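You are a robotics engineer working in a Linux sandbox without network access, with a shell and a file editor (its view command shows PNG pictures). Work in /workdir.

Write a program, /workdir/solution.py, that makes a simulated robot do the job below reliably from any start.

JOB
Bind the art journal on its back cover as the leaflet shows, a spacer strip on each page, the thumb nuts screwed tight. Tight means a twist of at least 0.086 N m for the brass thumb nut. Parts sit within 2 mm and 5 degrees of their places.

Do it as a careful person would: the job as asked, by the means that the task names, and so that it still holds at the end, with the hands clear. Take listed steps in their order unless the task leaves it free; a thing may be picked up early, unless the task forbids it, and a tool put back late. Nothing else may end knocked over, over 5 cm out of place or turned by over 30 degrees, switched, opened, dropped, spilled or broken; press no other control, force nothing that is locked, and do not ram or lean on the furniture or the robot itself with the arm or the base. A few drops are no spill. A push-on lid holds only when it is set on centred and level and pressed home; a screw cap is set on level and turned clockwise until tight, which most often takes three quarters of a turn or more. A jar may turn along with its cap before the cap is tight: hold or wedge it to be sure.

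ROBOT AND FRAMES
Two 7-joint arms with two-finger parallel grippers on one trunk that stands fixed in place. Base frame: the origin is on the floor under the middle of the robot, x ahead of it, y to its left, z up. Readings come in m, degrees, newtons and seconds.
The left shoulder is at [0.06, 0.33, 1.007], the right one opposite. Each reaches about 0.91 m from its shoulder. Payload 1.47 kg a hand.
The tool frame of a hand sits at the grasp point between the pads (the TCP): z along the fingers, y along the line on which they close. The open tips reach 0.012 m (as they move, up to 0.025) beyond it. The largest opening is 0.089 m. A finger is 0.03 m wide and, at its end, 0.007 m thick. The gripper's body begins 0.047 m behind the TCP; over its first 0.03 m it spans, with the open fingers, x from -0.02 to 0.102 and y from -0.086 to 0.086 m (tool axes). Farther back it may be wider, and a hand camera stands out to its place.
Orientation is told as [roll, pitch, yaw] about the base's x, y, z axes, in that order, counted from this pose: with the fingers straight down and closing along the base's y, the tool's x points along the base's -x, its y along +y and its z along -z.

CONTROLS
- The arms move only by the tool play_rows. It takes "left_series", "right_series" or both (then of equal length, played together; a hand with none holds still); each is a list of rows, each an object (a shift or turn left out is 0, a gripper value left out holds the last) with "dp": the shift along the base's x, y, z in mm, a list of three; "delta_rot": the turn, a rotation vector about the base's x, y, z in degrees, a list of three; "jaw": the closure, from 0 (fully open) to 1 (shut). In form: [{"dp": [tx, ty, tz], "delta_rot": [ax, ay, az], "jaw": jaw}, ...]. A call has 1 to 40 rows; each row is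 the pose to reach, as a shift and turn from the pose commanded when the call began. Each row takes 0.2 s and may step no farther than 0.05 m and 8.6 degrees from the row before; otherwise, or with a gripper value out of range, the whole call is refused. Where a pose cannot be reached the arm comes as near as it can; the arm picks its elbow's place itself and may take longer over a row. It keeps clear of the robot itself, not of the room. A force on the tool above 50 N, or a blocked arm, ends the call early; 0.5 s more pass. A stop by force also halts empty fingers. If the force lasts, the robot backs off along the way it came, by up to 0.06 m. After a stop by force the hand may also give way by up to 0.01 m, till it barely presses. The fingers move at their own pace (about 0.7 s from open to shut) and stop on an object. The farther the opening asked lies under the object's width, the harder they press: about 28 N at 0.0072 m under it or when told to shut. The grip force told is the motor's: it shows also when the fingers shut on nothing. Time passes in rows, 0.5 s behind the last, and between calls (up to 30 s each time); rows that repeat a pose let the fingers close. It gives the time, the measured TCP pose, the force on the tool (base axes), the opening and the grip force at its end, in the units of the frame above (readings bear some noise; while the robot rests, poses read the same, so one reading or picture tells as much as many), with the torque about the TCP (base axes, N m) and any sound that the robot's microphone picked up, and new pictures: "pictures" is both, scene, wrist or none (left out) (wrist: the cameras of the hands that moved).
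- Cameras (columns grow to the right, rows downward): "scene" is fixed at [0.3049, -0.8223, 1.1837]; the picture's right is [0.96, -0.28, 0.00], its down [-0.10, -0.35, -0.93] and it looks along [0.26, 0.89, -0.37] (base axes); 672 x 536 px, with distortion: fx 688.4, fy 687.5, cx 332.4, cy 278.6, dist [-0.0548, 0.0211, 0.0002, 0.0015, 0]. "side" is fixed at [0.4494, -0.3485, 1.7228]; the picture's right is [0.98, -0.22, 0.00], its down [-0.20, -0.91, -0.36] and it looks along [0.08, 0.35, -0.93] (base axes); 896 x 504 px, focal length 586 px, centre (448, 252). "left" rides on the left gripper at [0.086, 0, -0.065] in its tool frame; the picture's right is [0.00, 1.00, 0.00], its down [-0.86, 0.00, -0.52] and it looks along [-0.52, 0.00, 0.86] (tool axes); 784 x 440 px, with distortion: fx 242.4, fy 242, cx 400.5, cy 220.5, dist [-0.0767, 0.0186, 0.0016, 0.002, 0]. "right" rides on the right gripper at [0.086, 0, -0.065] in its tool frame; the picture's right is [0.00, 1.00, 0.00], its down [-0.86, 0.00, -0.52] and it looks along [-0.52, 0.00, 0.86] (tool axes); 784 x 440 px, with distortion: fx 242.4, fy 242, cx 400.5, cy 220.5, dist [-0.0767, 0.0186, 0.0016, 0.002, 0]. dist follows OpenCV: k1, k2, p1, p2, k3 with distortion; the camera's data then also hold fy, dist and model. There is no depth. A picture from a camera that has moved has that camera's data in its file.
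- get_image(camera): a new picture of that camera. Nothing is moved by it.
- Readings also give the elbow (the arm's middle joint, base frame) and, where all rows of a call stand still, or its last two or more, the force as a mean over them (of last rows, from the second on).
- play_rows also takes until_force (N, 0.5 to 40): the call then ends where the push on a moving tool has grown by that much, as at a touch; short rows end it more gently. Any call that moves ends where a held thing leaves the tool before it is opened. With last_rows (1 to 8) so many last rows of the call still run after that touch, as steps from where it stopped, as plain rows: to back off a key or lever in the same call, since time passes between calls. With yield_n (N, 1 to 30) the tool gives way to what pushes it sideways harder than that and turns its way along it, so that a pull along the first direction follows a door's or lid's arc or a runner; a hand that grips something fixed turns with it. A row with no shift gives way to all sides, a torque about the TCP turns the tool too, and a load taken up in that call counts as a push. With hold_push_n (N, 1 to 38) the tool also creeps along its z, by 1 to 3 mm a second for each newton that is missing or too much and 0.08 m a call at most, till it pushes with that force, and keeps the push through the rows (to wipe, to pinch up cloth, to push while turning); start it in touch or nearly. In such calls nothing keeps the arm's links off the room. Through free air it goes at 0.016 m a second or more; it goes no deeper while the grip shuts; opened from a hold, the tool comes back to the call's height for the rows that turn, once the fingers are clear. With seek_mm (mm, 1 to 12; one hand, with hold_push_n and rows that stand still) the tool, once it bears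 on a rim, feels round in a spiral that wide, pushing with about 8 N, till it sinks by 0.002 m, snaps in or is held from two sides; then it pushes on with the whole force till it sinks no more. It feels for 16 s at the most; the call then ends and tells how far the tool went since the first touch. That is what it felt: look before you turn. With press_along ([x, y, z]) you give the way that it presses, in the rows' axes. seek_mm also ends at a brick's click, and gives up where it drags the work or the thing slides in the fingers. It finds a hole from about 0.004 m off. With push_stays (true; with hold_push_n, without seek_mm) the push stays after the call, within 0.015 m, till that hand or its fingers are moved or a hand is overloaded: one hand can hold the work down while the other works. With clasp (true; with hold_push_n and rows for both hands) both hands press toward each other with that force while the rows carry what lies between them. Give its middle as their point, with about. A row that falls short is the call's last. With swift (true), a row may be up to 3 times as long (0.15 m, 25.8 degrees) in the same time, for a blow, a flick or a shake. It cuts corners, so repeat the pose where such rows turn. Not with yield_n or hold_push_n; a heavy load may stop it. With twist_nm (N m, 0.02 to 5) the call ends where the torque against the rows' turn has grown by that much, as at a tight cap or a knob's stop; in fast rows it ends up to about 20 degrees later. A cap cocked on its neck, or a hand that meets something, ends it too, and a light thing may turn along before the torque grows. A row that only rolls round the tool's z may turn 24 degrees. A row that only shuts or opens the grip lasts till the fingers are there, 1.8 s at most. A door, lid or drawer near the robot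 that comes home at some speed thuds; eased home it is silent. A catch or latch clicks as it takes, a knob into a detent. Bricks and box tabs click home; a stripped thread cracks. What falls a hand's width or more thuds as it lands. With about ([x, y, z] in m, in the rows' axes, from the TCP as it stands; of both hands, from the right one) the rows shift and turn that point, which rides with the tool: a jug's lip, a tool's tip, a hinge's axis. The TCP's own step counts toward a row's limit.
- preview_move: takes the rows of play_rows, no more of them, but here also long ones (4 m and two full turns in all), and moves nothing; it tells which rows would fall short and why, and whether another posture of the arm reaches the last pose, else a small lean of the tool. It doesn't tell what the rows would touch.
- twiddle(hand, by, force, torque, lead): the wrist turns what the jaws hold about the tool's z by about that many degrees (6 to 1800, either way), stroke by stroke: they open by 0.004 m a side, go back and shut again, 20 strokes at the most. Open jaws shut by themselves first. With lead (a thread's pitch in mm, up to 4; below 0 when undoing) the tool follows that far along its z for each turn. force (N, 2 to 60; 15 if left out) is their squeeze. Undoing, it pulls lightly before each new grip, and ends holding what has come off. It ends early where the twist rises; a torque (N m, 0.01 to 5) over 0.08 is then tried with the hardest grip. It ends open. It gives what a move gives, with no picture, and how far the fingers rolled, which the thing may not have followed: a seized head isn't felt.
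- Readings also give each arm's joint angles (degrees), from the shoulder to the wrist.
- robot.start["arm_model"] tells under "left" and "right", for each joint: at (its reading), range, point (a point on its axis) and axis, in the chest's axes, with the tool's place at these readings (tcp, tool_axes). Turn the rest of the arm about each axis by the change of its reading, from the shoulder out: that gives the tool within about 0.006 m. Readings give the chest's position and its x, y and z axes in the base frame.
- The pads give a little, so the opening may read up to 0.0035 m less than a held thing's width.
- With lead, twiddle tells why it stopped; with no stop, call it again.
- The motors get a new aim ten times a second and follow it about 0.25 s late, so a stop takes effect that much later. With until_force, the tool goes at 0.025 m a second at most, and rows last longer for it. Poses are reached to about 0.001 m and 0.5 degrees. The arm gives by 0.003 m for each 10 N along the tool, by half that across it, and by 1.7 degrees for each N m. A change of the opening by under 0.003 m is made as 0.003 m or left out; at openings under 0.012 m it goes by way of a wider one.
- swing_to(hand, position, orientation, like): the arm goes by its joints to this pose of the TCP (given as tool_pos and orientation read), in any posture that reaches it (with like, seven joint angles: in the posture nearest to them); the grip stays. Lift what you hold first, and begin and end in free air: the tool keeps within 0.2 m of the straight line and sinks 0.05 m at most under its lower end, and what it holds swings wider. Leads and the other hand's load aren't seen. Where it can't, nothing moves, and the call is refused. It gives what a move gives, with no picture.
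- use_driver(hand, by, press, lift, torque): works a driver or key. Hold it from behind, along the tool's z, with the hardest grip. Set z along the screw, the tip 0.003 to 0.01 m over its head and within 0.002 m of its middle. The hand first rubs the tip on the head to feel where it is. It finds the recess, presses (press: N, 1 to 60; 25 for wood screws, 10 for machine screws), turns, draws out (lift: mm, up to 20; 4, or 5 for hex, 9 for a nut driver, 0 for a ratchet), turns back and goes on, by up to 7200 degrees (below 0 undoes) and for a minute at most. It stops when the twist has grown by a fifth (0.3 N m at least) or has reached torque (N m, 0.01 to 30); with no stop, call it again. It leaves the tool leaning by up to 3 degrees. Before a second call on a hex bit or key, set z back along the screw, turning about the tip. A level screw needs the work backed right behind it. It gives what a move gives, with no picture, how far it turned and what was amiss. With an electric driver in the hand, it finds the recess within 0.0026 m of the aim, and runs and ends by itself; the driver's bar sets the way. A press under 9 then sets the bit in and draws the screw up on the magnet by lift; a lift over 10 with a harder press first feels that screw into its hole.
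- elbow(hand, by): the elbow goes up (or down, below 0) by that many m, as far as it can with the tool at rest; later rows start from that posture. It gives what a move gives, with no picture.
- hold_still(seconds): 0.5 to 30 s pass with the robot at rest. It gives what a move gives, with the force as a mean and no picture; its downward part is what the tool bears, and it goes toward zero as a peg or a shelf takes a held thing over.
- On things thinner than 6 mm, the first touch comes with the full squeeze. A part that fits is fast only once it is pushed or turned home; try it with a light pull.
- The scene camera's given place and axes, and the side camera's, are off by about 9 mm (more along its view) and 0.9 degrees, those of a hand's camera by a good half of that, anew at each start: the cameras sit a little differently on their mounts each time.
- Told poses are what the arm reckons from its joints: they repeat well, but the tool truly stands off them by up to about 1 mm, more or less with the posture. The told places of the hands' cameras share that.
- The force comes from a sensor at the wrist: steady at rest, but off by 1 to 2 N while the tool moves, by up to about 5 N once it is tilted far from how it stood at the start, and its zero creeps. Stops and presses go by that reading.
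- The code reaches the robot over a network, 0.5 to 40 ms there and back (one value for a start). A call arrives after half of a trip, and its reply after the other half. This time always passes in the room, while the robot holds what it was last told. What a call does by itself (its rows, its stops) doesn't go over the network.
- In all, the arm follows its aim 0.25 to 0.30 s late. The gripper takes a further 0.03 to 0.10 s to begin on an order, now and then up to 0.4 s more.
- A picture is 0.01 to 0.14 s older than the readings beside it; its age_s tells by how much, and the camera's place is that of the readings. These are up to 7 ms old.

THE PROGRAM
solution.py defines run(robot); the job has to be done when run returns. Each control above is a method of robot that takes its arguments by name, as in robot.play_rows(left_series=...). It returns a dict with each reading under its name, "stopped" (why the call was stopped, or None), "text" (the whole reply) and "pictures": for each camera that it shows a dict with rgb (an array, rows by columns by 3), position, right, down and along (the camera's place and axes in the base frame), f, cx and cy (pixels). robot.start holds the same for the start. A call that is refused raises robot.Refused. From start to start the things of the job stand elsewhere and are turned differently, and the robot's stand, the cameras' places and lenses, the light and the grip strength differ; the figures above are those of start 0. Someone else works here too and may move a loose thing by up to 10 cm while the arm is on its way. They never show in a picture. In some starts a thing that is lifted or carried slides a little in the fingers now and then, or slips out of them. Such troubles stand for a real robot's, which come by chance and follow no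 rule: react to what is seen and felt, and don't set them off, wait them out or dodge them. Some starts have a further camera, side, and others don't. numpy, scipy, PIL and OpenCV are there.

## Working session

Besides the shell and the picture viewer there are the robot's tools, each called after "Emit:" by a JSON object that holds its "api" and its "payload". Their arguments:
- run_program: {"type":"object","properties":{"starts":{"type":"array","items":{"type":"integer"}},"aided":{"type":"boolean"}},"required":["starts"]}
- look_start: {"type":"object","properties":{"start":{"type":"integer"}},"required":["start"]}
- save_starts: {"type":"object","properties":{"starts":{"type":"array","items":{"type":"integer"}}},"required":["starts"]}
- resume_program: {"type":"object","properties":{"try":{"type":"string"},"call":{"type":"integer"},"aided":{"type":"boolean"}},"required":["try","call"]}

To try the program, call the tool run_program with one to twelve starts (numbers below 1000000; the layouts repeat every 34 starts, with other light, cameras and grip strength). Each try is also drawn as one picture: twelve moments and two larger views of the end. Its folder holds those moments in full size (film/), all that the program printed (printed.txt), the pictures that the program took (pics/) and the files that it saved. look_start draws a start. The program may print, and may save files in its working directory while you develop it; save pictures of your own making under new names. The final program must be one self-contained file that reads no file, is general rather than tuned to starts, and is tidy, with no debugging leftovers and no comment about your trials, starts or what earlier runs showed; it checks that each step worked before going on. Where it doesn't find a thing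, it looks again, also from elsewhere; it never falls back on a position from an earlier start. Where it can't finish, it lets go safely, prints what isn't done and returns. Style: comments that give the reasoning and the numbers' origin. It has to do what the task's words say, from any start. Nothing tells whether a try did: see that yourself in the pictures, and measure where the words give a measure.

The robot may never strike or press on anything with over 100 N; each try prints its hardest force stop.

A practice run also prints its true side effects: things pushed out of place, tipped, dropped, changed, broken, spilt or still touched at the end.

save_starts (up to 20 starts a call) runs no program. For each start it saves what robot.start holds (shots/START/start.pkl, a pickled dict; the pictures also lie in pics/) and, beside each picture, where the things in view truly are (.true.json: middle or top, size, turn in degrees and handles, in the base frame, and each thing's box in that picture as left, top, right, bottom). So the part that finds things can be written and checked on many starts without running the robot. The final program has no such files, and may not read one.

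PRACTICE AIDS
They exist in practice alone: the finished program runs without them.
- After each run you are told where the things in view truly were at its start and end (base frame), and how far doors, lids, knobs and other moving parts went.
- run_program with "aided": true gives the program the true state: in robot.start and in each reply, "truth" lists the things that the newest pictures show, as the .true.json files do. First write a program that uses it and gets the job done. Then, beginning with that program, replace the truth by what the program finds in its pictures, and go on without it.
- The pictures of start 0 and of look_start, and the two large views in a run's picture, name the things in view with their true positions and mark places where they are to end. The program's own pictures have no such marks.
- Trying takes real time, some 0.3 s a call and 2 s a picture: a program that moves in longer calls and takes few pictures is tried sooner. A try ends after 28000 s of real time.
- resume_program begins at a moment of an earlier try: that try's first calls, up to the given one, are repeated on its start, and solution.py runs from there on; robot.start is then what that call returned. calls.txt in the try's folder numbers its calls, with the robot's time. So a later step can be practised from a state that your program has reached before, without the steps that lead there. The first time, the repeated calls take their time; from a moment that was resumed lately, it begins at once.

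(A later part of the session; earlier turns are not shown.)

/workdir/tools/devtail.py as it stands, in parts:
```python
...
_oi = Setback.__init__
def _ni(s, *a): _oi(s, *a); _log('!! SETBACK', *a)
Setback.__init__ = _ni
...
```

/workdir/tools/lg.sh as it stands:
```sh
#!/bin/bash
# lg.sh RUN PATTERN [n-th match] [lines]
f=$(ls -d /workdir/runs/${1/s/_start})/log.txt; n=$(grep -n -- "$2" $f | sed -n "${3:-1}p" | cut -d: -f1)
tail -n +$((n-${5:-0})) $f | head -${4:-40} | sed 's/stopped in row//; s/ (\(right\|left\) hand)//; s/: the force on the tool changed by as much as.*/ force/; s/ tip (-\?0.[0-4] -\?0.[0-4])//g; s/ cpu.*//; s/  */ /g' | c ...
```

```bash
cd /workdir && cut -c1-200 runs/014_start6/log.txt | head -150; ls runs/014_start6
```

```text
  #1 t2 r n0 hand=right posit=[np.float64(0.5099), np.float64(-0.4899), np.float64(1.007)] orien=[np.float64(0.0), np.float64(0.0), np.float64(-90.0)] like=[0, 0, 0, 100, 0, 80, -90] (510.2 -490.0 100
  #2 t4 l n0 hand=left posit=[np.float64(0.5099), np.float64(0.4901), np.float64(1.007)] orien=[np.float64(6.3611093629270335e-15), np.float64(0.0), np.float64(90.0)] like=[0, 0, 0, 100, 0, 80, -90] (
    bench (646.0 -78.5 757.7) yaw 0.0 tip (0.0 0.0)
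  #3 t7 r n7  (575.9 -238.7 927.7) F(0.0 0.2 0.1) Tz-0.01 w88.9  
  #5 pic 1 right
  #6 t9 r n4  (606.2 -278.8 871.7) F(-0.1 -0.1 0.0) Tz0.00 w88.9  
  #8 pic 2 right
  #9 t12 r n6  (586.1 -228.6 873.0) F(-0.2 0.1 0.0) Tz0.00 w88.9  
  #11 pic 3 right
  #12 t15 r n7  (586.1 -308.6 872.6) F(-0.2 -0.1 0.0) Tz-0.01 w88.9  
  #14 pic 4 right
  #15 t19 r n11  (585.7 -278.4 872.7) F(0.0 -0.1 0.0) Tz0.00 w88.9  
  #17 pic 5 right
  #18 t24 r n14  (586.1 -278.6 873.2) F(0.1 -0.1 0.0) Tz0.00 w88.9  
  #20 pic 6 right
    mount ('(1.3 -1.0 1.8 0.2 1.0 -3.4)', 476)
  #21 t32 r n23  (509.5 -489.6 1007.0) F(0.0 0.0 0.2) Tz0.00 w88.9  
  #22 t34 l n11  (577.3 80.8 928.2) F(0.4 0.5 -0.1) Tz-0.02 w88.9  
  #24 pic 7 left
  #25 t37 l n4  (605.9 120.1 872.9) F(-0.3 0.2 0.3) Tz0.00 w88.9  
  #27 pic 8 left
  #28 t40 l n6  (586.4 70.4 872.6) F(0.3 -0.1 -0.1) Tz0.01 w88.9  
  #30 pic 9 left
  #31 t42 l n6  (585.5 150.7 872.9) F(0.2 -0.1 -0.1) Tz-0.01 w88.9  
  #33 pic 10 left
  #34 t46 l n11  (586.1 121.0 872.0) F(0.4 0.2 -0.1) Tz0.00 w88.9  
  #36 pic 11 left
  #37 t51 l n14  (585.8 121.7 873.2) F(0.2 0.0 0.1) Tz0.01 w88.9  
  #39 pic 12 left
    mount ('(1.3 -5.4 -3.3 -10.6 0.3 -6.4)', 821)
    fit back cover 12 (648.6 -75.0 757.2) yaw -90.0 tip (-0.0 -0.0) sup (0.66 0.86 0.58 0.91) b-0.13  TRUE (648 -75) z (757 795) yaw -90.0 tilt 0
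    fit blue page 4 (542.1 160.7 757.5) yaw -89.8 tip (-0.0 0.0) sup (0.97 0.92 0.95 0.96) b-0.16  TRUE (542 161) z (757 762) yaw -90.0 tilt 0
    fit spacer strip 4 (572.5 0.9 757.1) yaw -89.8 tip (-0.0 -0.0) sup (0.98 0.79 0.83 0.83) b0.03  TRUE (572 1) z (757 760) yaw -90.0 tilt 0
    fit spacer strip 4 (572.3 -151.2 757.6) yaw -90.0 tip (-0.0 -0.0) sup (0.75 0.72 0.98 0.99) b-0.00  TRUE (572 -151) z (757 760) yaw -90.0 tilt 0
    fit spacer strip 4 (528.6 0.7 757.0) yaw -89.8 tip (0.0 0.0) sup (0.99 0.23 0.73 1.00) b0.05  TRUE (528 1) z (757 760) yaw -90.0 tilt 0
    fit spacer strip 4 (528.3 -151.4 758.2) yaw -90.0 tip (0.0 0.0) sup (0.79 0.76 0.94 1.00) b-0.42  TRUE (528 -151) z (757 760) yaw -90.0 tilt 0
    fit yellow page 4 (626.5 -311.2 758.1) yaw -90.0 tip (-0.0 -0.0) sup (0.98 1.00 0.99 1.00) b-0.09  TRUE (626 -311) z (757 762) yaw -90.0 tilt 0
    fit green page 4 (710.1 161.2 757.1) yaw -89.9 tip (0.0 0.0) sup (0.99 0.97 1.00 0.53) b0.10  TRUE (710 161) z (757 762) yaw -90.0 tilt 0
    fit pink page 4 (626.2 161.0 757.8) yaw -89.8 tip (0.0 -0.0) sup (0.98 1.00 0.98 1.00) b-0.12  TRUE (626 161) z (757 762) yaw -90.0 tilt 0
    fit front cover 4 (710.5 -311.1 757.3) yaw -90.0 tip (-0.0 0.0) sup (0.98 0.93 0.97 0.91) b0.02  TRUE (710 -311) z (757 760) yaw -90.0 tilt 0
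    fit washer 4 (542.4 -280.3 757.7) yaw -90.0 tip (0.0 0.0) sup (0.92 0.91 0.99 0.99) b-0.09  TRUE (542 -280) z (757 760) yaw -90.0 tilt 0
    fit washer 4 (542.4 -340.3 757.5) yaw -90.0 tip (-0.0 0.0) sup (0.99 0.95 0.77 0.97) b-0.10  TRUE (542 -340) z (757 760) yaw -90.0 tilt 0
    fit thumb nut 4 (698.4 -190.1 749.6) yaw -90.0 tip (-0.0 0.0) sup (0.99 1.00 1.00 1.00) b-0.08  TRUE (698 -190) z (749 761) yaw 69.0 tilt 0
    fit thumb nut 4 (706.5 -143.2 749.7) yaw -90.0 tip (-0.0 0.0) sup (0.97 0.98 0.97 1.00) b-0.08  TRUE (706 -143) z (749 761) yaw -129.0 tilt 0
== blue page (542.1 160.7 757.5) yaw -89.8 tip (0.0 0.0) left roll 0 pitch 0 off 0 h0 facing 0 cpu 11 wall 77
  #40 t65 l n23  (649.1 -74.6 824.6) F(0.0 0.2 -0.2) Tz0.00 w88.9  
  #42 pic 13 left
    fit back cover 1 (647.9 -75.0 756.5) yaw -89.9 tip (-0.1 0.1) sup (0.88 0.93 0.83 1.00) b0.01  TRUE (648 -75) z (757 795) yaw -90.0 tilt 0
    book True (647.9 -75.0 756.5) yaw -89.9 tip (0.0 0.0)  TRUE (648 -75) z (757 795) yaw -90.0 tilt 0
  #43 t67 l n1  (649.1 -74.5 830.7) F(0.2 0.4 0.1) Tz0.01 w88.9  
  #44 t69 l n7  (541.8 160.9 831.6) F(0.2 0.1 0.2) Tz0.00 w68.9  
  #46 pic 14 left
    fit blue page 1 (542.1 161.4 757.3) yaw -89.8 tip (0.3 -0.1) sup (0.85 0.95 0.93 0.97) b0.01  TRUE (542 161) z (757 762) yaw -90.0 tilt 0
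  #47 t71 l n2  (542.4 161.4 794.4) F(0.0 0.0 0.2) Tz0.01 w68.9  
  #49 pic 15 left
    fit blue page 2 (542.1 161.5 757.3) yaw -89.8 tip (0.3 -0.0) sup (0.91 0.96 0.95 0.97) b0.01  TRUE (542 161) z (757 762) yaw -90.0 tilt 0
  #50 t74 l n7 until=5 (542.3 161.2 774.0) F(0.6 0.4 0.1) Tz0.01 w68.9  
  #51 t76 l n2  (542.4 161.1 774.1) F(0.5 0.1 -0.1) Tz0.01 w54.9  
  #52 t78 l n5  (542.1 161.2 836.9) F(0.4 0.1 -0.5) Tz0.00 w54.9  
  #53 t80 l n7  (648.5 -75.4 836.9) F(0.6 0.4 0.2) Tz0.01 w54.9  
  #55 pic 16 left
    fit blue page 1 (648.9 -75.6 821.1) yaw -89.8 tip (0.2 1.8) sup (0.95 0.99 0.82 0.95) b0.02  TRUE (649 -75) z (819 827) yaw -90.0 tilt 3
    held vs grip (0.3 0.3 1.0) yaw 0.3 tip (0.1 1.7) seat (648.4 -75.0 759.5) yaw -89.9 tip (0.0 0.0)
  #56 t83 l n3  (648.1 -74.9 813.1) F(-0.1 0.0 0.2) Tz0.01 w54.9  
  #57 t88 l n26 until=3 (648.5 -74.8 783.5) F(-0.2 0.2 0.5) Tz0.00 w54.9 STOP stopped in row 23 (left hand): the force on the tool changed by as much as  
    left 8.2
  #58 t89 l n2  (648.5 -74.7 783.4) F(-0.2 0.2 0.0) Tz0.01 w66.8  
  #59 t91 l n4  (648.5 -75.3 832.4) F(0.2 0.2 0.1) Tz0.01 w66.8  
  #60 t93 l n1  (648.7 -74.8 832.9) F(0.4 0.2 0.0) Tz0.00 w88.9  
  #62 pic 17 left
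    fit blue page 1 (648.8 -74.4 760.3) yaw -90.0 tip (0.1 -0.0) sup (0.99 0.96 0.85 0.92) b0.01  TRUE (649 -75) z (760 765) yaw -90.0 tilt 0
    book True (648.3 -74.4 757.3) yaw -90.0 tip (0.0 0.0)  TRUE (648 -75) z (757 795) yaw -90.0 tilt 0
DONE blue page 1
== spacer strip (528.6 0.7 757.0) yaw -89.8 tip (0.0 0.0) right roll 0 pitch 0 off 0 h0 facing -180 cpu 41 wall 455
  #63 t100 l n16  (510.2 489.5 1007.0) F(0.3 -0.2 -0.5) Tz0.02 w88.9  
  #64 t101 l n1  (509.8 489.8 1007.2) F(0.2 0.1 -0.2) Tz-0.01 w88.9  
  #65 t104 r n13  (668.1 -75.3 824.4) F(0.4 -0.6 0.3) Tz0.01 w88.9  
  #67 pic 18 right
    fit blue page 1 (648.9 -75.6 760.7) yaw -90.2 tip (-0.4 -0.3) sup (0.91 0.99 0.96 0.96) b0.08  TRUE (649 -75) z (760 765) yaw -90.0 tilt 0
    book True (648.4 -75.6 757.7) yaw -90.2 tip (0.0 0.0)  TRUE (648 -75) z (757 795) yaw -90.0 tilt 0
  #68 t108 r n1  (666.4 -74.3 836.8) F(-0.1 -0.1 0.0) Tz0.01 w88.9  
  #69 t110 r n4  (528.9 0.4 837.0) F(-0.1 -0.2 0.1) Tz0.00 w28.9  
  #71 pic 19 right
    fit spacer strip 1 (528.5 1.1 757.4) yaw -90.1 tip (0.0 0.0) sup (0.99 0.81 0.85 1.00) b0.02  TRUE (528 1) z (757 760) yaw -90.0 tilt 0
  #72 t115 r n3  (528.0 1.7 794.3) F(0.1 -0.3 0.1) Tz0.01 w28.9  
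  #74 pic 20 right
    fit spacer strip 2 (528.5 1.3 757.8) yaw -90.0 tip (-0.0 0.0) sup (1.00 0.80 0.61 0.99) b-0.04  TRUE (528 1) z (757 760) yaw -90.0 tilt 0
  #75 t119 r n6 until=5 (527.9 1.7 778.6) F(0.0 -0.1 0.2) Tz0.00 w28.9  
  #76 t121 r n2  (527.9 1.8 778.8) F(-0.1 -0.1 0.3) Tz0.01 w14.8  
  #77 t122 r n4  (528.5 1.3 836.3) F(0.1 -0.3 -0.3) Tz0.00 w14.8  
  #78 t124 r n4  (667.3 -74.9 835.4) F(0.3 -0.5 -0.3) Tz0.01 w14.8  
  #80 pic 21 right
    fit spacer strip 1 (667.3 -76.5 815.7) yaw 89.8 tip (0.0 -0.2) sup (0.83 0.89 0.96 0.86) b-0.03  TRUE (667 -76) z (815 818) yaw -90.0 tilt 0
    held vs grip (-1.4 -0.5 -0.6) yaw -0.0 tip (0.0 0.1) seat (667.4 -75.7 763.0) yaw -90.2 tip (0.0 0.0)
  #81 t128 r n2  (666.6 -74.2 819.8) F(-0.2 -0.2 0.0) Tz0.00 w14.8  
  #82 t134 r n24 until=3 (666.9 -74.2 787.6) F(-0.1 -0.1 0.6) Tz0.00 w14.8 STOP stopped in row 24 (right hand): the force on the tool changed by as much as 
    left 3.6
  #83 t136 r n2  (666.9 -74.2 787.5) F(-0.2 -0.1 0.2) Tz0.01 w26.8  
  #84 t137 r n4  (666.7 -74.4 837.3) F(0.0 -0.2 -0.2) Tz0.01 w26.8  
  #85 t139 r n1  (666.7 -74.3 837.2) F(0.1 -0.4 0.0) Tz0.00 w88.9  
  #87 pic 22 right
    fit blue page 1 (647.8 -75.4 760.5) yaw -90.0 tip (-0.1 0.1) sup (0.75 0.60 0.70 0.95) b0.00  TRUE (647 -75) z (760 765) yaw -90.0 tilt 0
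    fit spacer strip 1 (667.6 -75.8 763.0) yaw -89.9 tip (0.0 0.0) sup (0.39 1.00 0.97 0.99) b0.07  TRUE (667 -75) z (762 765) yaw -90.0 tilt 0
    book True (647.9 -75.6 757.6) yaw -89.9 tip (0.0 0.0)  TRUE (648 -75) z (757 795) yaw -90.0 tilt 0
DONE spacer strip 2
== yellow page (626.5 -311.2 758.1) yaw -90.0 tip (0.0 0.0) right roll 0 pitch 0 off 0 h0 facing -180 cpu 43 wall 529
  #88 t142 r n1  (648.5 -75.4 825.0) F(-0.2 -0.3 -0.1) Tz0.00 w88.9  
  #90 pic 23 right
    fit blue page 1 (647.8 -75.2 760.8) yaw -90.1 tip (-0.2 -0.0) sup (0.73 0.46 0.64 0.94) b0.07  TRUE (647 -75) z (760 765) yaw -90.0 tilt 0
    fit spacer strip 1 (667.6 -75.6 763.1) yaw -89.9 tip (-0.0 0.0) sup (0.70 0.93 0.98 1.00) b-0.06  TRUE (667 -75) z (762 765) yaw -90.0 tilt 0
    book True (647.9 -75.4 757.8) yaw -90.0 tip (0.0 0.0)  TRUE (648 -75) z (757 795) yaw -90.0 tilt 0
  #91 t146 r n1  (648.0 -75.6 831.2) F(-0.1 -0.2 0.0) Tz0.00 w88.9  
  #92 t149 r n6  (626.9 -310.2 831.4) F(0.0 -0.4 0.1) Tz0.00 w68.9  
  #94 pic 24 right
    fit yellow page 1 (626.3 -311.7 757.7) yaw -90.0 tip (-0.4 -0.0) sup (0.97 0.99 1.00 1.00) b0.02  TRUE (626 -311) z (757 762) yaw -90.0 tilt 0
  #95 t153 r n2  (626.5 -311.7 794.6) F(0.0 -0.2 0.2) Tz0.00 w68.9  
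  #97 pic 25 right
    fit yellow page 2 (626.4 -312.0 757.7) yaw -90.0 tip (-0.5 0.2) sup (0.96 0.99 0.80 1.00) b0.02  TRUE (626 -311) z (757 762) yaw -90.0 tilt 0
  #98 t156 r n7 until=5 (626.4 -312.1 773.9) F(0.0 -0.2 0.1) Tz0.00 w68.9  
  #99 t159 r n2  (626.3 -312.2 774.0) F(0.0 -0.2 0.1) Tz0.00 w54.9  
  #100 t161 r n5  (626.6 -312.7 836.4) F(-0.1 -0.3 -0.3) Tz0.00 w54.9  
  #101 t163 r n6  (649.1 -75.2 837.0) F(0.3 -0.2 0.6) Tz0.00 w54.9  
  #103 pic 26 right
    fit yellow page 1 (649.1 -75.0 820.3) yaw 90.2 tip (0.4 -1.2) sup (0.83 1.00 0.96 0.97) b0.01  TRUE (648 -74) z (819 826) yaw -90.0 tilt 2
    held vs grip (0.2 -0.3 0.4) yaw 0.1 tip (0.3 -1.1) seat (648.4 -75.4 766.1) yaw -90.0 tip (0.0 0.0)
  #104 t169 r n3  (648.3 -74.9 815.7) F(0.0 -0.1 -0.1) Tz0.00 w54.9  
  #105 t171 r n22 until=3 (648.8 -75.3 811.2) F(-0.2 -0.2 -0.1) Tz0.00 w54.9 STOP stopped in row 5 (right hand): the force on the tool changed by as much as  
    left 28.9
  #106 t180 r n40 until=9 (648.6 -75.9 810.2) F(0.0 -0.4 0.1) Tz0.01 w54.9  
    RUB 2.4
  #107 t185 r n19 until=3 (648.6 -75.7 783.7) F(-0.1 0.0 1.8) Tz-0.05 w54.9  
    left 1.4
  #108 t186 r n2  (648.0 -75.7 782.6) F(-0.1 -0.3 0.1) Tz0.01 w66.8  
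  #109 t188 r n4  (647.6 -76.0 832.7) F(0.1 -0.2 0.0) Tz0.00 w66.8  
  #110 t189 r n1  (648.4 -75.3 832.7) F(0.1 -0.1 0.3) Tz0.01 w88.9  
  #112 pic 27 right
    fit yellow page 1 (648.7 -74.6 766.1) yaw -89.9 tip (-0.2 -0.0) sup (0.91 0.99 1.00 1.00) b0.05  TRUE (648 -74) z (765 771) yaw -90.0 tilt 0
    book True (648.2 -74.6 757.8) yaw -89.9 tip (0.0 0.0)  TRUE (648 -75) z (757 795) yaw -90.0 tilt 0
DONE yellow page 3
== spacer strip (528.3 -151.4 758.2) yaw -90.0 tip (0.0 0.0) right roll 0 pitch 0 off 0 h0 facing -180 cpu 45 wall 605
  #113 t193 r n1  (667.3 -74.1 825.2) F(0.1 -0.3 0.5) Tz-0.01 w88.9  
  #115 pic 28 right
    fit yellow page 1 (648.5 -74.8 766.0) yaw -89.9 tip (-0.1 -0.1) sup (0.90 0.99 1.00 1.00) b0.02  TRUE (648 -74) z (765 771) yaw -90.0 tilt 0
    book True (648.0 -74.8 757.7) yaw -89.9 tip (0.0 0.0)  TRUE (648 -75) z (757 795) yaw -90.0 tilt 0
  #116 t196 r n1  (667.7 -75.2 836.8) F(0.1 -0.2 0.1) Tz0.00 w88.9  
  #117 t198 r n4  (527.6 -151.1 838.0) F(0.4 -0.2 -0.1) Tz0.00 w28.3  
  #119 pic 29 right
    fit spacer strip 1 (528.4 -150.6 757.7) yaw -90.1 tip (-0.0 -0.0) sup (1.00 0.78 0.73 1.00) b0.00  TRUE (528 -151) z (757 760) yaw -90.0 tilt 0
  #120 t202 r n3  (528.5 -150.1 796.0) F(0.2 -0.3 0.3) Tz0.01 w28.3  
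  #122 pic 30 right
calls.txt
film
film.png
log.txt
pics
printed.txt
rec.pkl
solution.py
```

```bash
cd /workdir && tools/lg.sh 014s6 "DONE washer" 2 260 | grep -v " pic " | cut -c1-140 | head -230
```

```text
DONE washer 11
== thumb nut (698.4 -190.1 749.6) yaw -90.0 right roll 0 pitch 0 off 0 h0 facing -135
 #387 t837 r n2 (666.4 -31.3 837.5) F(0.2 -0.1 -0.3) Tz0.00 w9.6 
 #388 t840 r n4 (666.7 -115.6 837.1) F(-0.1 -0.6 0.4) Tz0.00 w88.9 
 fit front cover 1 (647.5 -74.1 781.4) yaw -90.0 sup (0.96 0.76 1.00 0.93) b-0.03 TRUE (647 -74) z (781 784) yaw -90.0 tilt 0
 book True (647.5 -74.1 757.2) yaw -90.0 TRUE (648 -74) z (757 795) yaw -90.0 tilt 0
 #391 t843 r n3 (698.1 -190.4 836.4) F(0.3 -0.3 0.5) Tz0.01 w31.7 
 fit thumb nut 1 (698.5 -189.9 749.3) yaw -90.0 sup (1.00 1.00 1.00 0.95) b-0.02 TRUE (698 -190) z (749 761) yaw 69.0 tilt 0
 #394 t846 r n2 (698.5 -189.5 804.5) F(0.1 0.0 0.6) Tz0.01 w31.7 
 fit thumb nut 2 (698.4 -189.9 749.6) yaw -90.0 sup (0.88 1.00 0.92 0.97) b-0.02 TRUE (698 -190) z (749 761) yaw 69.0 tilt 0
 #397 t850 r n9 until=5 (698.2 -189.8 776.9) F(0.0 -0.2 0.4) Tz0.01 w31.7 
 #398 t851 r n2 (698.2 -189.8 776.9) F(0.0 -0.1 0.3) Tz0.01 w17.9 
 #399 t853 r n5 (697.9 -189.5 839.1) F(0.1 -0.1 -0.3) Tz0.00 w17.9 
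 #400 t854 r n3 (666.3 -116.2 839.3) F(0.0 0.1 -0.1) Tz0.01 w17.9 
 fit thumb nut 1 (666.6 -116.4 812.2) yaw 120.3 sup (1.00 nan 1.00 nan) b0.03 TRUE (666 -116) z (811 823) yaw 54.0 tilt 1
 held vs grip (-0.2 -0.2 0.4) yaw -0.0 seat (666.5 -116.0 787.4) yaw -105.0
 #403 t857 r n2 (670.9 -113.7 825.6) F(0.1 -0.2 0.1) Tz0.00 w17.9 
 #404 t859 r n7 until=3 (671.4 -113.2 823.5) F(0.2 -0.3 0.9) Tz0.00 w17.9 STOP 5 force
 left 7.2
 #405 t860 r n1 (671.2 -113.5 826.4) F(-0.1 -0.4 0.1) Tz0.01 w17.9 
 #406 t860 r n1 (665.7 -116.2 825.8) F(-0.1 -0.2 0.0) Tz0.00 w17.9 
 #407 t862 r n7 until=3 (666.8 -116.5 820.4) F(0.3 -0.7 0.8) Tz0.00 w17.9 STOP 7 force
 left 4.2
 #408 t865 r n8 (666.6 -116.4 820.3) F(2.5 -1.4 1.5) Tz0.02 w17.9 
 #409 t866 r n2 (665.5 -115.8 819.2) F(0.0 -0.3 0.3) Tz0.01 w28.1 
 stroke 0.0 (np.int64(80), 200)
 #410 t868 r n2 (665.5 -115.9 836.7) F(0.1 -0.2 0.2) Tz0.01 w28.1 
 #411 t869 r n3 (667.3 -116.2 836.9) F(0.1 -0.3 0.2) Tz0.00 w28.1 
 #412 t871 r n6 until=5 (666.9 -116.0 816.4) F(0.0 -0.3 0.4) Tz0.01 w28.1 
 #413 t872 r n2 (666.8 -115.9 816.4) F(0.0 -0.3 0.5) Tz0.01 w17.9 
 #414 t878 r n25 twist=0.18 (666.5 -116.8 816.0) F(0.2 -0.1 1.5) Tz0.00 w17.9 
 #415 t879 r n2 (666.9 -115.9 815.8) F(0.0 -0.1 0.3) Tz0.01 w28.1 
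 #416 t885 r n25 (666.7 -115.6 816.9) F(0.3 -0.5 0.2) Tz0.01 w28.1 
 #417 t887 r n2 (666.9 -115.6 816.9) F(0.4 -0.4 0.3) Tz0.00 w17.7 
 #418 t893 r n25 twist=0.18 (666.9 -117.2 816.5) F(-0.3 -0.7 3.4) Tz0.02 w17.7 
 #419 t894 r n2 (666.9 -116.8 815.7) F(-0.1 -0.2 0.3) Tz0.00 w27.6 
 #420 t900 r n26 (666.4 -116.0 816.4) F(0.1 -0.1 0.5) Tz0.01 w27.6 
 #421 t901 r n2 (666.7 -116.5 816.8) F(0.2 -0.1 0.5) Tz0.02 w17.7 
 #422 t907 r n25 twist=0.18 (667.1 -116.4 816.4) F(-0.1 -0.6 3.2) Tz0.01 w17.7 
 #423 t908 r n2 (666.9 -116.6 815.3) F(-0.1 -0.1 0.5) Tz0.01 w28.1 
 #424 t914 r n25 (667.3 -116.4 816.9) F(-0.2 0.0 0.5) Tz0.01 w28.1 
 #425 t916 r n2 (667.2 -115.9 816.8) F(-0.1 -0.2 0.2) Tz0.01 w17.9 
 #426 t921 r n25 twist=0.18 (666.8 -117.1 816.3) F(-0.7 -2.1 3.4) Tz0.02 w17.9 
 #427 t923 r n2 (666.6 -116.4 815.7) F(0.0 -0.2 0.3) Tz0.00 w28.1 
 #428 t929 r n26 (666.6 -115.9 817.1) F(-0.1 -0.2 0.2) Tz0.00 w28.1 
 #429 t930 r n2 (666.9 -115.9 816.5) F(-0.1 -0.3 0.3) Tz0.01 w17.7 
 #430 t936 r n25 twist=0.18 (667.0 -116.7 816.0) F(-0.7 -2.4 0.5) Tz-0.01 w17.7 
 #431 t938 r n2 (667.0 -115.5 815.1) F(0.0 -0.1 0.4) Tz0.01 w27.6 
 #432 t944 r n25 (667.1 -116.0 816.6) F(-0.2 -0.3 0.4) Tz0.01 w27.6 
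 #433 t945 r n2 (667.2 -115.9 816.9) F(0.1 -0.3 0.5) Tz0.01 w17.7 
 #434 t951 r n25 twist=0.18 (667.0 -116.9 816.3) F(-1.1 -1.9 1.4) Tz0.01 w17.7 
 #435 t952 r n2 (666.8 -116.5 816.1) F(-0.1 -0.1 0.3) Tz0.00 w28.1 
 #436 t958 r n25 (667.0 -115.8 816.8) F(-0.1 -0.3 0.3) Tz0.01 w28.1 
 #437 t959 r n2 (667.3 -116.4 816.6) F(-0.1 0.0 0.6) Tz0.00 w17.9 
 #438 t965 r n25 twist=0.18 (667.3 -116.6 816.1) F(-0.1 -0.1 2.8) Tz0.00 w17.9 
 #439 t966 r n2 (667.3 -116.6 816.1) F(0.0 -0.3 0.3) Tz0.00 w28.1 
 #440 t972 r n25 (667.1 -116.0 817.0) F(-0.1 -0.3 0.4) Tz0.01 w28.1 
 #441 t973 r n2 (667.3 -115.9 816.8) F(-0.3 -0.5 0.4) Tz0.01 w17.7 
 #442 t979 r n25 twist=0.18 (667.0 -116.8 816.3) F(0.2 -1.5 3.4) Tz0.01 w17.7 
 #443 t980 r n2 (666.9 -116.5 815.5) F(-0.1 0.0 0.4) Tz-0.01 w27.6 
 #444 t986 r n26 (667.3 -116.2 816.8) F(0.1 -0.2 0.1) Tz0.01 w27.6 
 #445 t988 r n2 (666.9 -116.5 816.8) F(0.2 -0.3 0.5) Tz0.01 w17.7 
 #446 t994 r n25 twist=0.18 (667.1 -116.6 816.3) F(-0.4 0.1 2.9) Tz0.00 w17.7 
 #447 t996 r n2 (667.0 -115.7 815.2) F(-0.1 0.0 0.4) Tz0.00 w28.1 
 #448 t1001 r n26 (666.9 -116.6 816.6) F(-0.2 0.5 1.1) Tz0.02 w28.1 
 #449 t1003 r n2 (667.4 -116.3 816.9) F(-0.3 0.0 0.3) Tz0.01 w17.9 
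 #450 t1008 r n25 twist=0.18 (667.0 -116.7 816.4) F(0.5 -1.3 0.3) Tz-0.01 w17.9 
 #451 t1010 r n2 (666.7 -116.3 816.0) F(-0.3 -0.2 0.3) Tz0.01 w28.1 
 #452 t1016 r n25 (667.1 -116.1 817.1) F(-0.1 -0.5 0.2) Tz0.01 w28.1 
 #453 t1017 r n2 (667.2 -116.1 816.9) F(-0.1 0.3 0.2) Tz0.02 w17.7 
 #454 t1022 r n25 twist=0.18 (666.8 -116.3 816.6) F(0.6 -0.2 1.1) Tz-0.05 w17.7 STOP 16: the torque grew by the amount asked; the co 
 #455 t1023 r n8 twist=0.18 (666.6 -116.4 816.5) F(0.4 -0.3 0.4) Tz-0.04 w17.7 STOP 3: the torque grew by the amount asked; the com 
 #456 t1024 r n8 twist=0.18 (666.6 -116.4 816.5) F(0.0 0.1 0.2) Tz-0.02 w17.7 STOP 3: the torque grew by the amount asked; the com 
 #457 t1025 r n2 (666.6 -116.3 816.5) F(-0.3 -0.2 0.3) Tz0.00 w27.6 
DONE thumb nut 12
== thumb nut (706.5 -143.2 749.7) yaw -90.0 right roll 0 pitch 0 off 0 h0 facing -120
 #458 t1028 r n2 (666.7 -116.8 837.3) F(-0.3 -0.4 -0.1) Tz0.01 w27.6 
 #459 t1032 r n21 (666.7 -32.6 836.0) F(-0.1 -0.4 0.1) Tz0.01 w88.4 
 fit front cover 1 (648.1 -74.7 781.5) yaw -90.0 sup (0.64 0.70 0.98 1.00) b-0.00 TRUE (647 -74) z (782 785) yaw -90.0 tilt 0
 book True (648.1 -74.7 757.3) yaw -90.0 TRUE (648 -74) z (757 795) yaw -90.0 tilt 0
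 #462 t1036 r n4 (706.1 -143.8 837.5) F(-0.1 -0.4 0.5) Tz0.01 w32.5 
 fit thumb nut 1 (706.5 -142.9 749.4) yaw -89.9 sup (0.95 1.00 0.63 1.00) b-0.02 TRUE (706 -143) z (749 761) yaw -129.0 tilt 0
 #465 t1038 r n2 (705.8 -142.3 804.3) F(-0.1 0.0 0.5) Tz0.01 w32.5 
 fit thumb nut 2 (706.7 -143.0 749.3) yaw -90.0 sup (0.89 0.92 0.66 0.70) b-0.01 TRUE (706 -143) z (749 761) yaw -129.0 tilt 0
 #468 t1043 r n10 until=5 (707.2 -143.0 776.8) F(-0.2 -0.1 0.3) Tz0.01 w32.5 
 #469 t1044 r n2 (707.2 -142.9 776.8) F(-0.3 -0.2 0.3) Tz0.01 w17.7 
 #470 t1046 r n5 (706.8 -143.2 839.3) F(-0.2 -0.5 -0.2) Tz0.00 w17.7 
 #471 t1048 r n4 (667.0 -33.8 839.7) F(0.0 -0.4 -0.3) Tz0.00 w17.7 
 fit thumb nut 1 (666.5 -32.2 813.8) yaw 120.4 sup (1.00 nan 1.00 nan) b0.01 TRUE (666 -32) z (812 825) yaw -159.0 tilt 0
 held vs grip (0.9 -0.1 1.0) yaw -0.0 seat (667.1 -32.7 787.5) yaw -120.0
 #474 t1050 r n2 (671.8 -30.6 824.5) F(-0.3 -0.2 0.4) Tz0.01 w17.7 
 #475 t1052 r n6 until=3 (671.7 -30.6 822.8) F(0.1 -0.4 0.7) Tz0.01 w17.7 STOP 4 force
 left 7.1
 #476 t1053 r n1 (671.8 -30.3 826.0) F(-0.3 -0.4 0.0) Tz0.00 w17.7 
 #477 t1054 r n1 (667.1 -33.2 825.5) F(-0.2 -0.4 0.3) Tz0.01 w17.7 
 #478 t1056 r n7 until=3 (667.5 -33.6 820.0) F(0.0 -0.2 0.7) Tz0.01 w17.7 STOP 7 force
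 left 4.3
 #479 t1058 r n8 (666.6 -33.2 819.6) F(-1.0 -0.6 2.9) Tz0.01 w17.7 
 #480 t1059 r n2 (666.9 -33.3 818.7) F(-0.2 -0.3 0.4) Tz0.01 w28.1 
 stroke 0.0 (np.int64(90), 200)
 #481 t1061 r n2 (666.6 -33.4 837.2) F(0.0 -0.3 0.3) Tz0.00 w28.1 
 #482 t1062 r n4 (667.7 -32.7 836.9) F(0.3 -0.2 0.2) Tz0.00 w27.6 
 #483 t1064 r n6 until=5 (666.9 -33.0 816.4) F(-0.1 -0.3 0.4) Tz0.01 w27.6 
 #484 t1065 r n2 (666.9 -33.0 816.6) F(-0.3 -0.1 0.5) Tz0.02 w17.7 
 #485 t1071 r n25 twist=0.18 (667.6 -32.2 816.3) F(-0.2 -0.1 3.1) Tz0.02 w17.7 
 #486 t1072 r n2 (667.4 -32.3 815.8) F(-0.1 -0.4 0.3) Tz0.01 w28.1 
 #487 t1078 r n26 (667.5 -33.1 816.6) F(-0.3 -0.1 0.5) Tz0.00 w28.1 
 #488 t1080 r n2 (667.4 -32.9 816.6) F(-0.3 -0.1 0.4) Tz0.00 w17.9 
 #489 t1086 r n25 twist=0.18 (667.5 -32.1 815.8) F(-0.2 -0.2 0.4) Tz0.00 w17.9 
 #490 t1087 r n2 (667.5 -32.1 815.8) F(-0.4 -0.5 0.1) Tz0.01 w28.1 
 #491 t1092 r n25 (666.8 -32.9 816.9) F(-0.3 -0.2 0.2) Tz0.00 w28.1 
 #492 t1094 r n2 (667.0 -33.1 817.1) F(-0.4 -0.4 0.3) Tz0.01 w17.7 
 #493 t1100 r n25 twist=0.18 (667.1 -32.1 816.5) F(-0.5 0.5 3.0) Tz0.01 w17.7 
 #494 t1102 r n2 (667.2 -32.7 815.3) F(-0.5 -0.4 0.3) Tz0.01 w27.6 
 #495 t1108 r n26 (666.9 -33.1 816.6) F(-0.5 -0.2 0.3) Tz0.01 w27.6 
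 #496 t1109 r n2 (666.9 -32.9 816.7) F(-0.5 -0.2 0.3) Tz0.01 w17.7 
 #497 t1115 r n25 twist=0.18 (667.3 -32.9 816.3) F(-0.6 -0.4 0.3) Tz-0.01 w17.7 
 #498 t1116 r n2 (667.3 -32.9 816.3) F(-0.5 -0.4 0.3) Tz0.00 w27.6 
 #499 t1122 r n25 (666.7 -32.3 817.3) F(-0.2 -0.6 0.5) Tz0.01 w27.6 
 #500 t1123 r n2 (666.9 -32.0 816.7) F(-0.4 -0.1 0.6) Tz0.00 w17.9 
 #501 t1129 r n25 twist=0.18 (667.2 -33.0 816.3) F(-1.9 -2.5 5.0) Tz0.01 w17.9 
 #502 t1131 r n2 (667.1 -33.1 816.2) F(-0.4 -0.4 0.6) Tz0.00 w28.1 
 #503 t1137 r n26 (667.3 -32.3 816.4) F(-0.3 -0.4 0.2) Tz0.00 w28.1 
 #504 t1138 r n2 (667.4 -32.8 816.1) F(-0.3 -0.2 0.2) Tz0.01 w17.7 
 #505 t1144 r n25 twist=0.18 (667.4 -32.3 815.8) F(-1.0 -0.3 0.6) Tz-0.01 w17.7 
 #506 t1145 r n2 (667.4 -32.3 815.8) F(-0.5 -0.5 0.3) Tz0.00 w27.6 
 #507 t1151 r n25 (666.9 -32.2 816.6) F(-0.5 -0.5 0.2) Tz0.00 w27.6 
 #508 t1152 r n2 (667.1 -32.2 816.9) F(-0.7 -0.4 0.5) Tz0.01 w17.7 
 #509 t1158 r n25 twist=0.18 (667.2 -33.0 816.3) F(-0.5 0.0 1.2) Tz-0.01 w17.7 
 #510 t1160 r n2 (667.2 -33.0 816.3) F(-0.5 -0.5 0.4) Tz-0.01 w28.1 
 #511 t1165 r n25 (667.4 -32.4 817.2) F(-0.5 -0.3 0.8) Tz0.00 w28.1 
 #512 t1167 r n2 (667.0 -32.3 816.8) F(-0.2 0.1 0.6) Tz-0.01 w17.9 
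 #513 t1172 r n25 twist=0.18 (666.9 -32.6 816.5) F(-0.9 -1.8 3.7) Tz0.02 w17.9 
 #514 t1174 r n2 (667.0 -32.8 815.2) F(-0.3 -0.7 0.5) Tz0.01 w28.1 
 #515 t1180 r n26 (667.1 -32.5 817.2) F(-0.4 -0.5 0.8) Tz0.00 w28.1 
 #516 t1181 r n2 (667.1 -32.3 817.4) F(-0.4 -0.4 0.7) Tz0.01 w17.7 
 #517 t1187 r n25 twist=0.18 (667.1 -32.3 817.0) F(-0.3 -0.2 3.1) Tz0.02 w17.7 
 #518 t1188 r n2 (666.9 -32.2 815.9) F(-0.3 -0.5 0.3) Tz0.01 w27.6 
 #519 t1194 r n25 (667.9 -32.9 816.5) F(-0.2 -0.6 1.0) Tz-0.01 w27.6 
 #520 t1195 r n2 (667.6 -32.5 816.6) F(-0.6 -0.3 0.5) Tz0.02 w17.7 
 #521 t1201 r n25 twist=0.18 (667.0 -32.3 816.1) F(-0.2 -0.5 1.2) Tz-0.02 w17.7 
 #522 t1202 r n2 (667.0 -32.3 816.1) F(-0.5 -0.3 0.5) Tz0.00 w27.6 
 #523 t1208 r n25 (667.0 -32.6 816.1) F(-0.5 -0.3 0.3) Tz0.00 w27.6 
 #524 t1209 r n2 (667.0 -32.8 816.5) F(-0.8 -0.4 0.6) Tz0.01 w17.9 
 #525 t1215 r n25 twist=0.18 (666.9 -32.4 816.2) F(-0.4 -0.3 0.9) Tz-0.06 w17.7 STOP 18: the torque grew by the amount asked; the co 
 #526 t1217 r n8 twist=0.18 (666.9 -32.4 816.2) F(-0.3 -0.4 0.7) Tz-0.05 w17.7 STOP 3: the torque grew by the amount asked; the com 
 #527 t1218 r n8 twist=0.18 (666.9 -32.5 816.2) F(-0.4 -0.2 0.6) Tz-0.04 w17.7 STOP 3: the torque grew by the amount asked; the com 
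 #528 t1219 r n2 (666.9 -32.5 816.2) F(-0.4 -0.3 0.4) Tz0.01 w27.6 
DONE thumb nut 13
 #529 t1220 r n2 (667.2 -32.6 838.0) F(-0.4 -0.4 0.6) Tz0.00 w27.6 
 #530 t1225 r n18 (509.4 -490.1 1006.6) F(-1.1 -0.5 0.2) Tz0.00 w88.9 
 #531 t1226 r n1 (509.8 -489.7 1006.9) F(-0.4 -0.4 0.4) Tz0.01 w88.9 
X3
 stroke 0.0 (np.int64(90), 200)
 #532 t1230 r n13 (668.0 -33.0 838.5) F(-0.4 -0.4 0.6) Tz0.00 w27.6 
 #533 t1233 r n6 until=5 (666.7 -32.9 816.4) F(-0.4 -0.3 0.6) Tz0.00 w27.6 
 #534 t1234 r n2 (666.8 -33.0 816.6) F(-0.2 -0.2 0.7) Tz0.00 w17.9 
 #535 t1235 r n2 (666.9 -33.0 816.6) F(-0.2 -0.5 0.6) Tz0.09 w17.9 
X3 1 0.6 [ 0.04 -0.08 0.09]
 #536 t1236 r n2 (667.2 -33.0 816.6) F(0.1 -0.4 0.6) Tz0.10 w17.9 
X3 2 2.0 [ 0.05 -0.08 0.1 ]
 #537 t1237 r n2 (667.2 -32.9 816.6) F(-0.1 -0.5 0.6) Tz0.12 w17.9 
X3 3 2.9 [ 0.07 -0.06 0.12]
 #538 t1238 r n2 (667.2 -32.9 816.6) F(-0.4 -0.3 0.7) Tz0.10 w17.9 
X3 4 3.8 [ 0.02 -0.07 0.1 ]
 #539 t1240 r n2 (667.3 -32.5 816.5) F(-0.4 -0.2 0.6) Tz0.08 w17.9 
X3 6 5.9 [ 0.03 -0.07 0.08]
 #540 t1241 r n2 (667.3 -32.6 816.5) F(-0.4 -0.5 0.7) Tz0.06 w17.9 
X3 8 7.8 [ 0.05 -0.04 0.06]
 #541 t1242 r n2 (667.3 -32.7 816.5) F(-0.4 -0.4 0.7) Tz0.04 w17.7 
X3 12 12.0 [ 0.03 -0.03 0.04]
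 #542 t1243 r n2 (667.3 -32.5 816.5) F(0.0 -0.2 0.6) Tz0.09 w17.7 
X3 16 16.1 [ 0.05 -0.06 0.09]
 #543 t1244 r n2 (667.4 -32.5 816.5) F(0.0 -0.3 0.5) Tz0.11 w17.7 
X3 24 23.6 [ 0.07 -0.04 0.11]
 #544 t1245 r n2 (667.3 -32.9 816.5) F(-0.6 -0.3 0.6) Tz0.11 w17.9 
X3 32 31.8 [ 0.07 -0.05 0.11]
 #545 t1246 r n2 (667.7 -32.3 816.5) F(-0.1 -0.5 0.7) Tz0.06 w17.9 
X3 40 40.1 [ 0.03 -0.06 0.06]
 #546 t1252 r n26 (667.3 -32.3 816.6) F(0.4 -0.1 0.6) Tz0.03 w17.7 
X3 end [ 0.04 -0.04 0.03] lbow: [0.2661, -0.1568, 1.1328]
right joints allow a turn about the tool's z of: [60.0, -320.0]
chest position: [-0.0001, 0.0001, 1.007]
chest axes: [[1.0, 0.0, 0.0], [0.0, 1.0, 0.0], [0.0, 0.0, 1.0]]
 #547 t1254 r n2 (667.3 -32.3 816.6) F(-0.2 -0.3 0.5) Tz0.00 w27.6 
 #548 t1255 r n2 (667.2 -32.8 837.2) F(-0.3 -0.4 0.5) Tz0.01 w27.6 
 #549 t1260 r n25 (510.0 -489.6 1006.8) F(-0.4 -0.2 0.4) Tz0.00 w88.4 
 #550 t1261 r n1 (510.0 -489.8 1006.8) F(-0.5 -0.3 0.6) Tz0.01 w88.4 
END
```

```bash
cd /workdir && for s in 8 22 23 11 17 31; do echo "=== $s"; grep -n "SETBACK\|^DONE\|^END\|Traceback" runs/014_start$s/log.txt | sed 's/spacer //; s/!! SETBACK/!!/' | cut -c1-90 | tr '\n' ';'; echo; done; ls runs/014_start6/film | head -30
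```

```text
=== 8
77:DONE blue page 1;123:DONE strip 2;155:DONE yellow page 3;191:DONE strip 4;209:!! the left arm was stopped: stopped in row 5 (left hand): the held thing left the too;257:DONE green page 5;348:!! the strip did not go over the posts;421:DONE strip 6;501:!! the pink page did not go over the posts;596:!! the pink page did not go over the posts;599:!! the left arm was stopped: stopped in row 7 (left hand): the held thing left the too;677:!! the pink page did not go over the posts;702:!! the left arm was stopped: stopped in row 6 (left hand): the held thing left the too;731:!! the pink page was not gripped;772:!! the pink page lies otherwise than it did;773:!! the pink page could not be put on;776:END cpu 121 wall 3725;
=== 22
73:DONE blue page 1;103:DONE strip 2;135:DONE yellow page 3;147:!! the strip lies otherwise than it did;156:!! the strip is not where it was;183:!! the strip lies otherwise than it did;192:!! the strip is not where it was;301:!! the strip does not show flat on the book;319:!! the strip is not where it was;320:!! the strip could not be put on;323:END cpu 113 wall 1436;
=== 23
79:!! the blue page does not show flat on the book;107:!! the blue page was not gripped;136:!! the blue page was not gripped;165:!! the blue page was not gripped;194:!! the blue page was not gripped;223:!! the blue page was not gripped;224:!! the blue page could not be put on;228:END cpu 104 wall 1233;
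=== 11
73:DONE blue page 1;103:DONE strip 2;135:DONE yellow page 3;167:DONE strip 4;218:DONE green page 5;252:DONE strip 6;282:DONE pink page 7;312:DONE strip 8;350:!! the front cover lies otherwise than it did;379:DONE front cover 9;416:DONE washer 10;437:!! the right arm was stopped: stopped in row 4 (right hand): the held thing left the t;466:!! the washer is not where it was;493:!! the washer is not where it was;522:!! the washer was not gripped;589:!! the washer is not where it was;643:!! the washer was not gripped;644:!! the washer could not be put on;648:END cpu 137 wall 2355;
=== 17
107:DONE blue page 1;137:DONE strip 2;167:DONE yellow page 3;205:!! the strip does not show flat on the book;247:DONE strip 4;279:DONE green page 5;355:DONE strip 6;387:DONE pink page 7;476:!! the strip did not go over the posts;569:DONE strip 8;643:DONE front cover 9;676:DONE washer 10;713:DONE washer 11;791:DONE thumb nut 12;885:DONE thumb nut 13;889:END cpu 118 wall 5020;
=== 31

00_0s.png
01_37s.png
02_83s.png
03_119s.png
04_169s.png
05_259s.png
06_424s.png
07_601s.png
08_794s.png
09_936s.png
10_1094s.png
11_1261s.png
```

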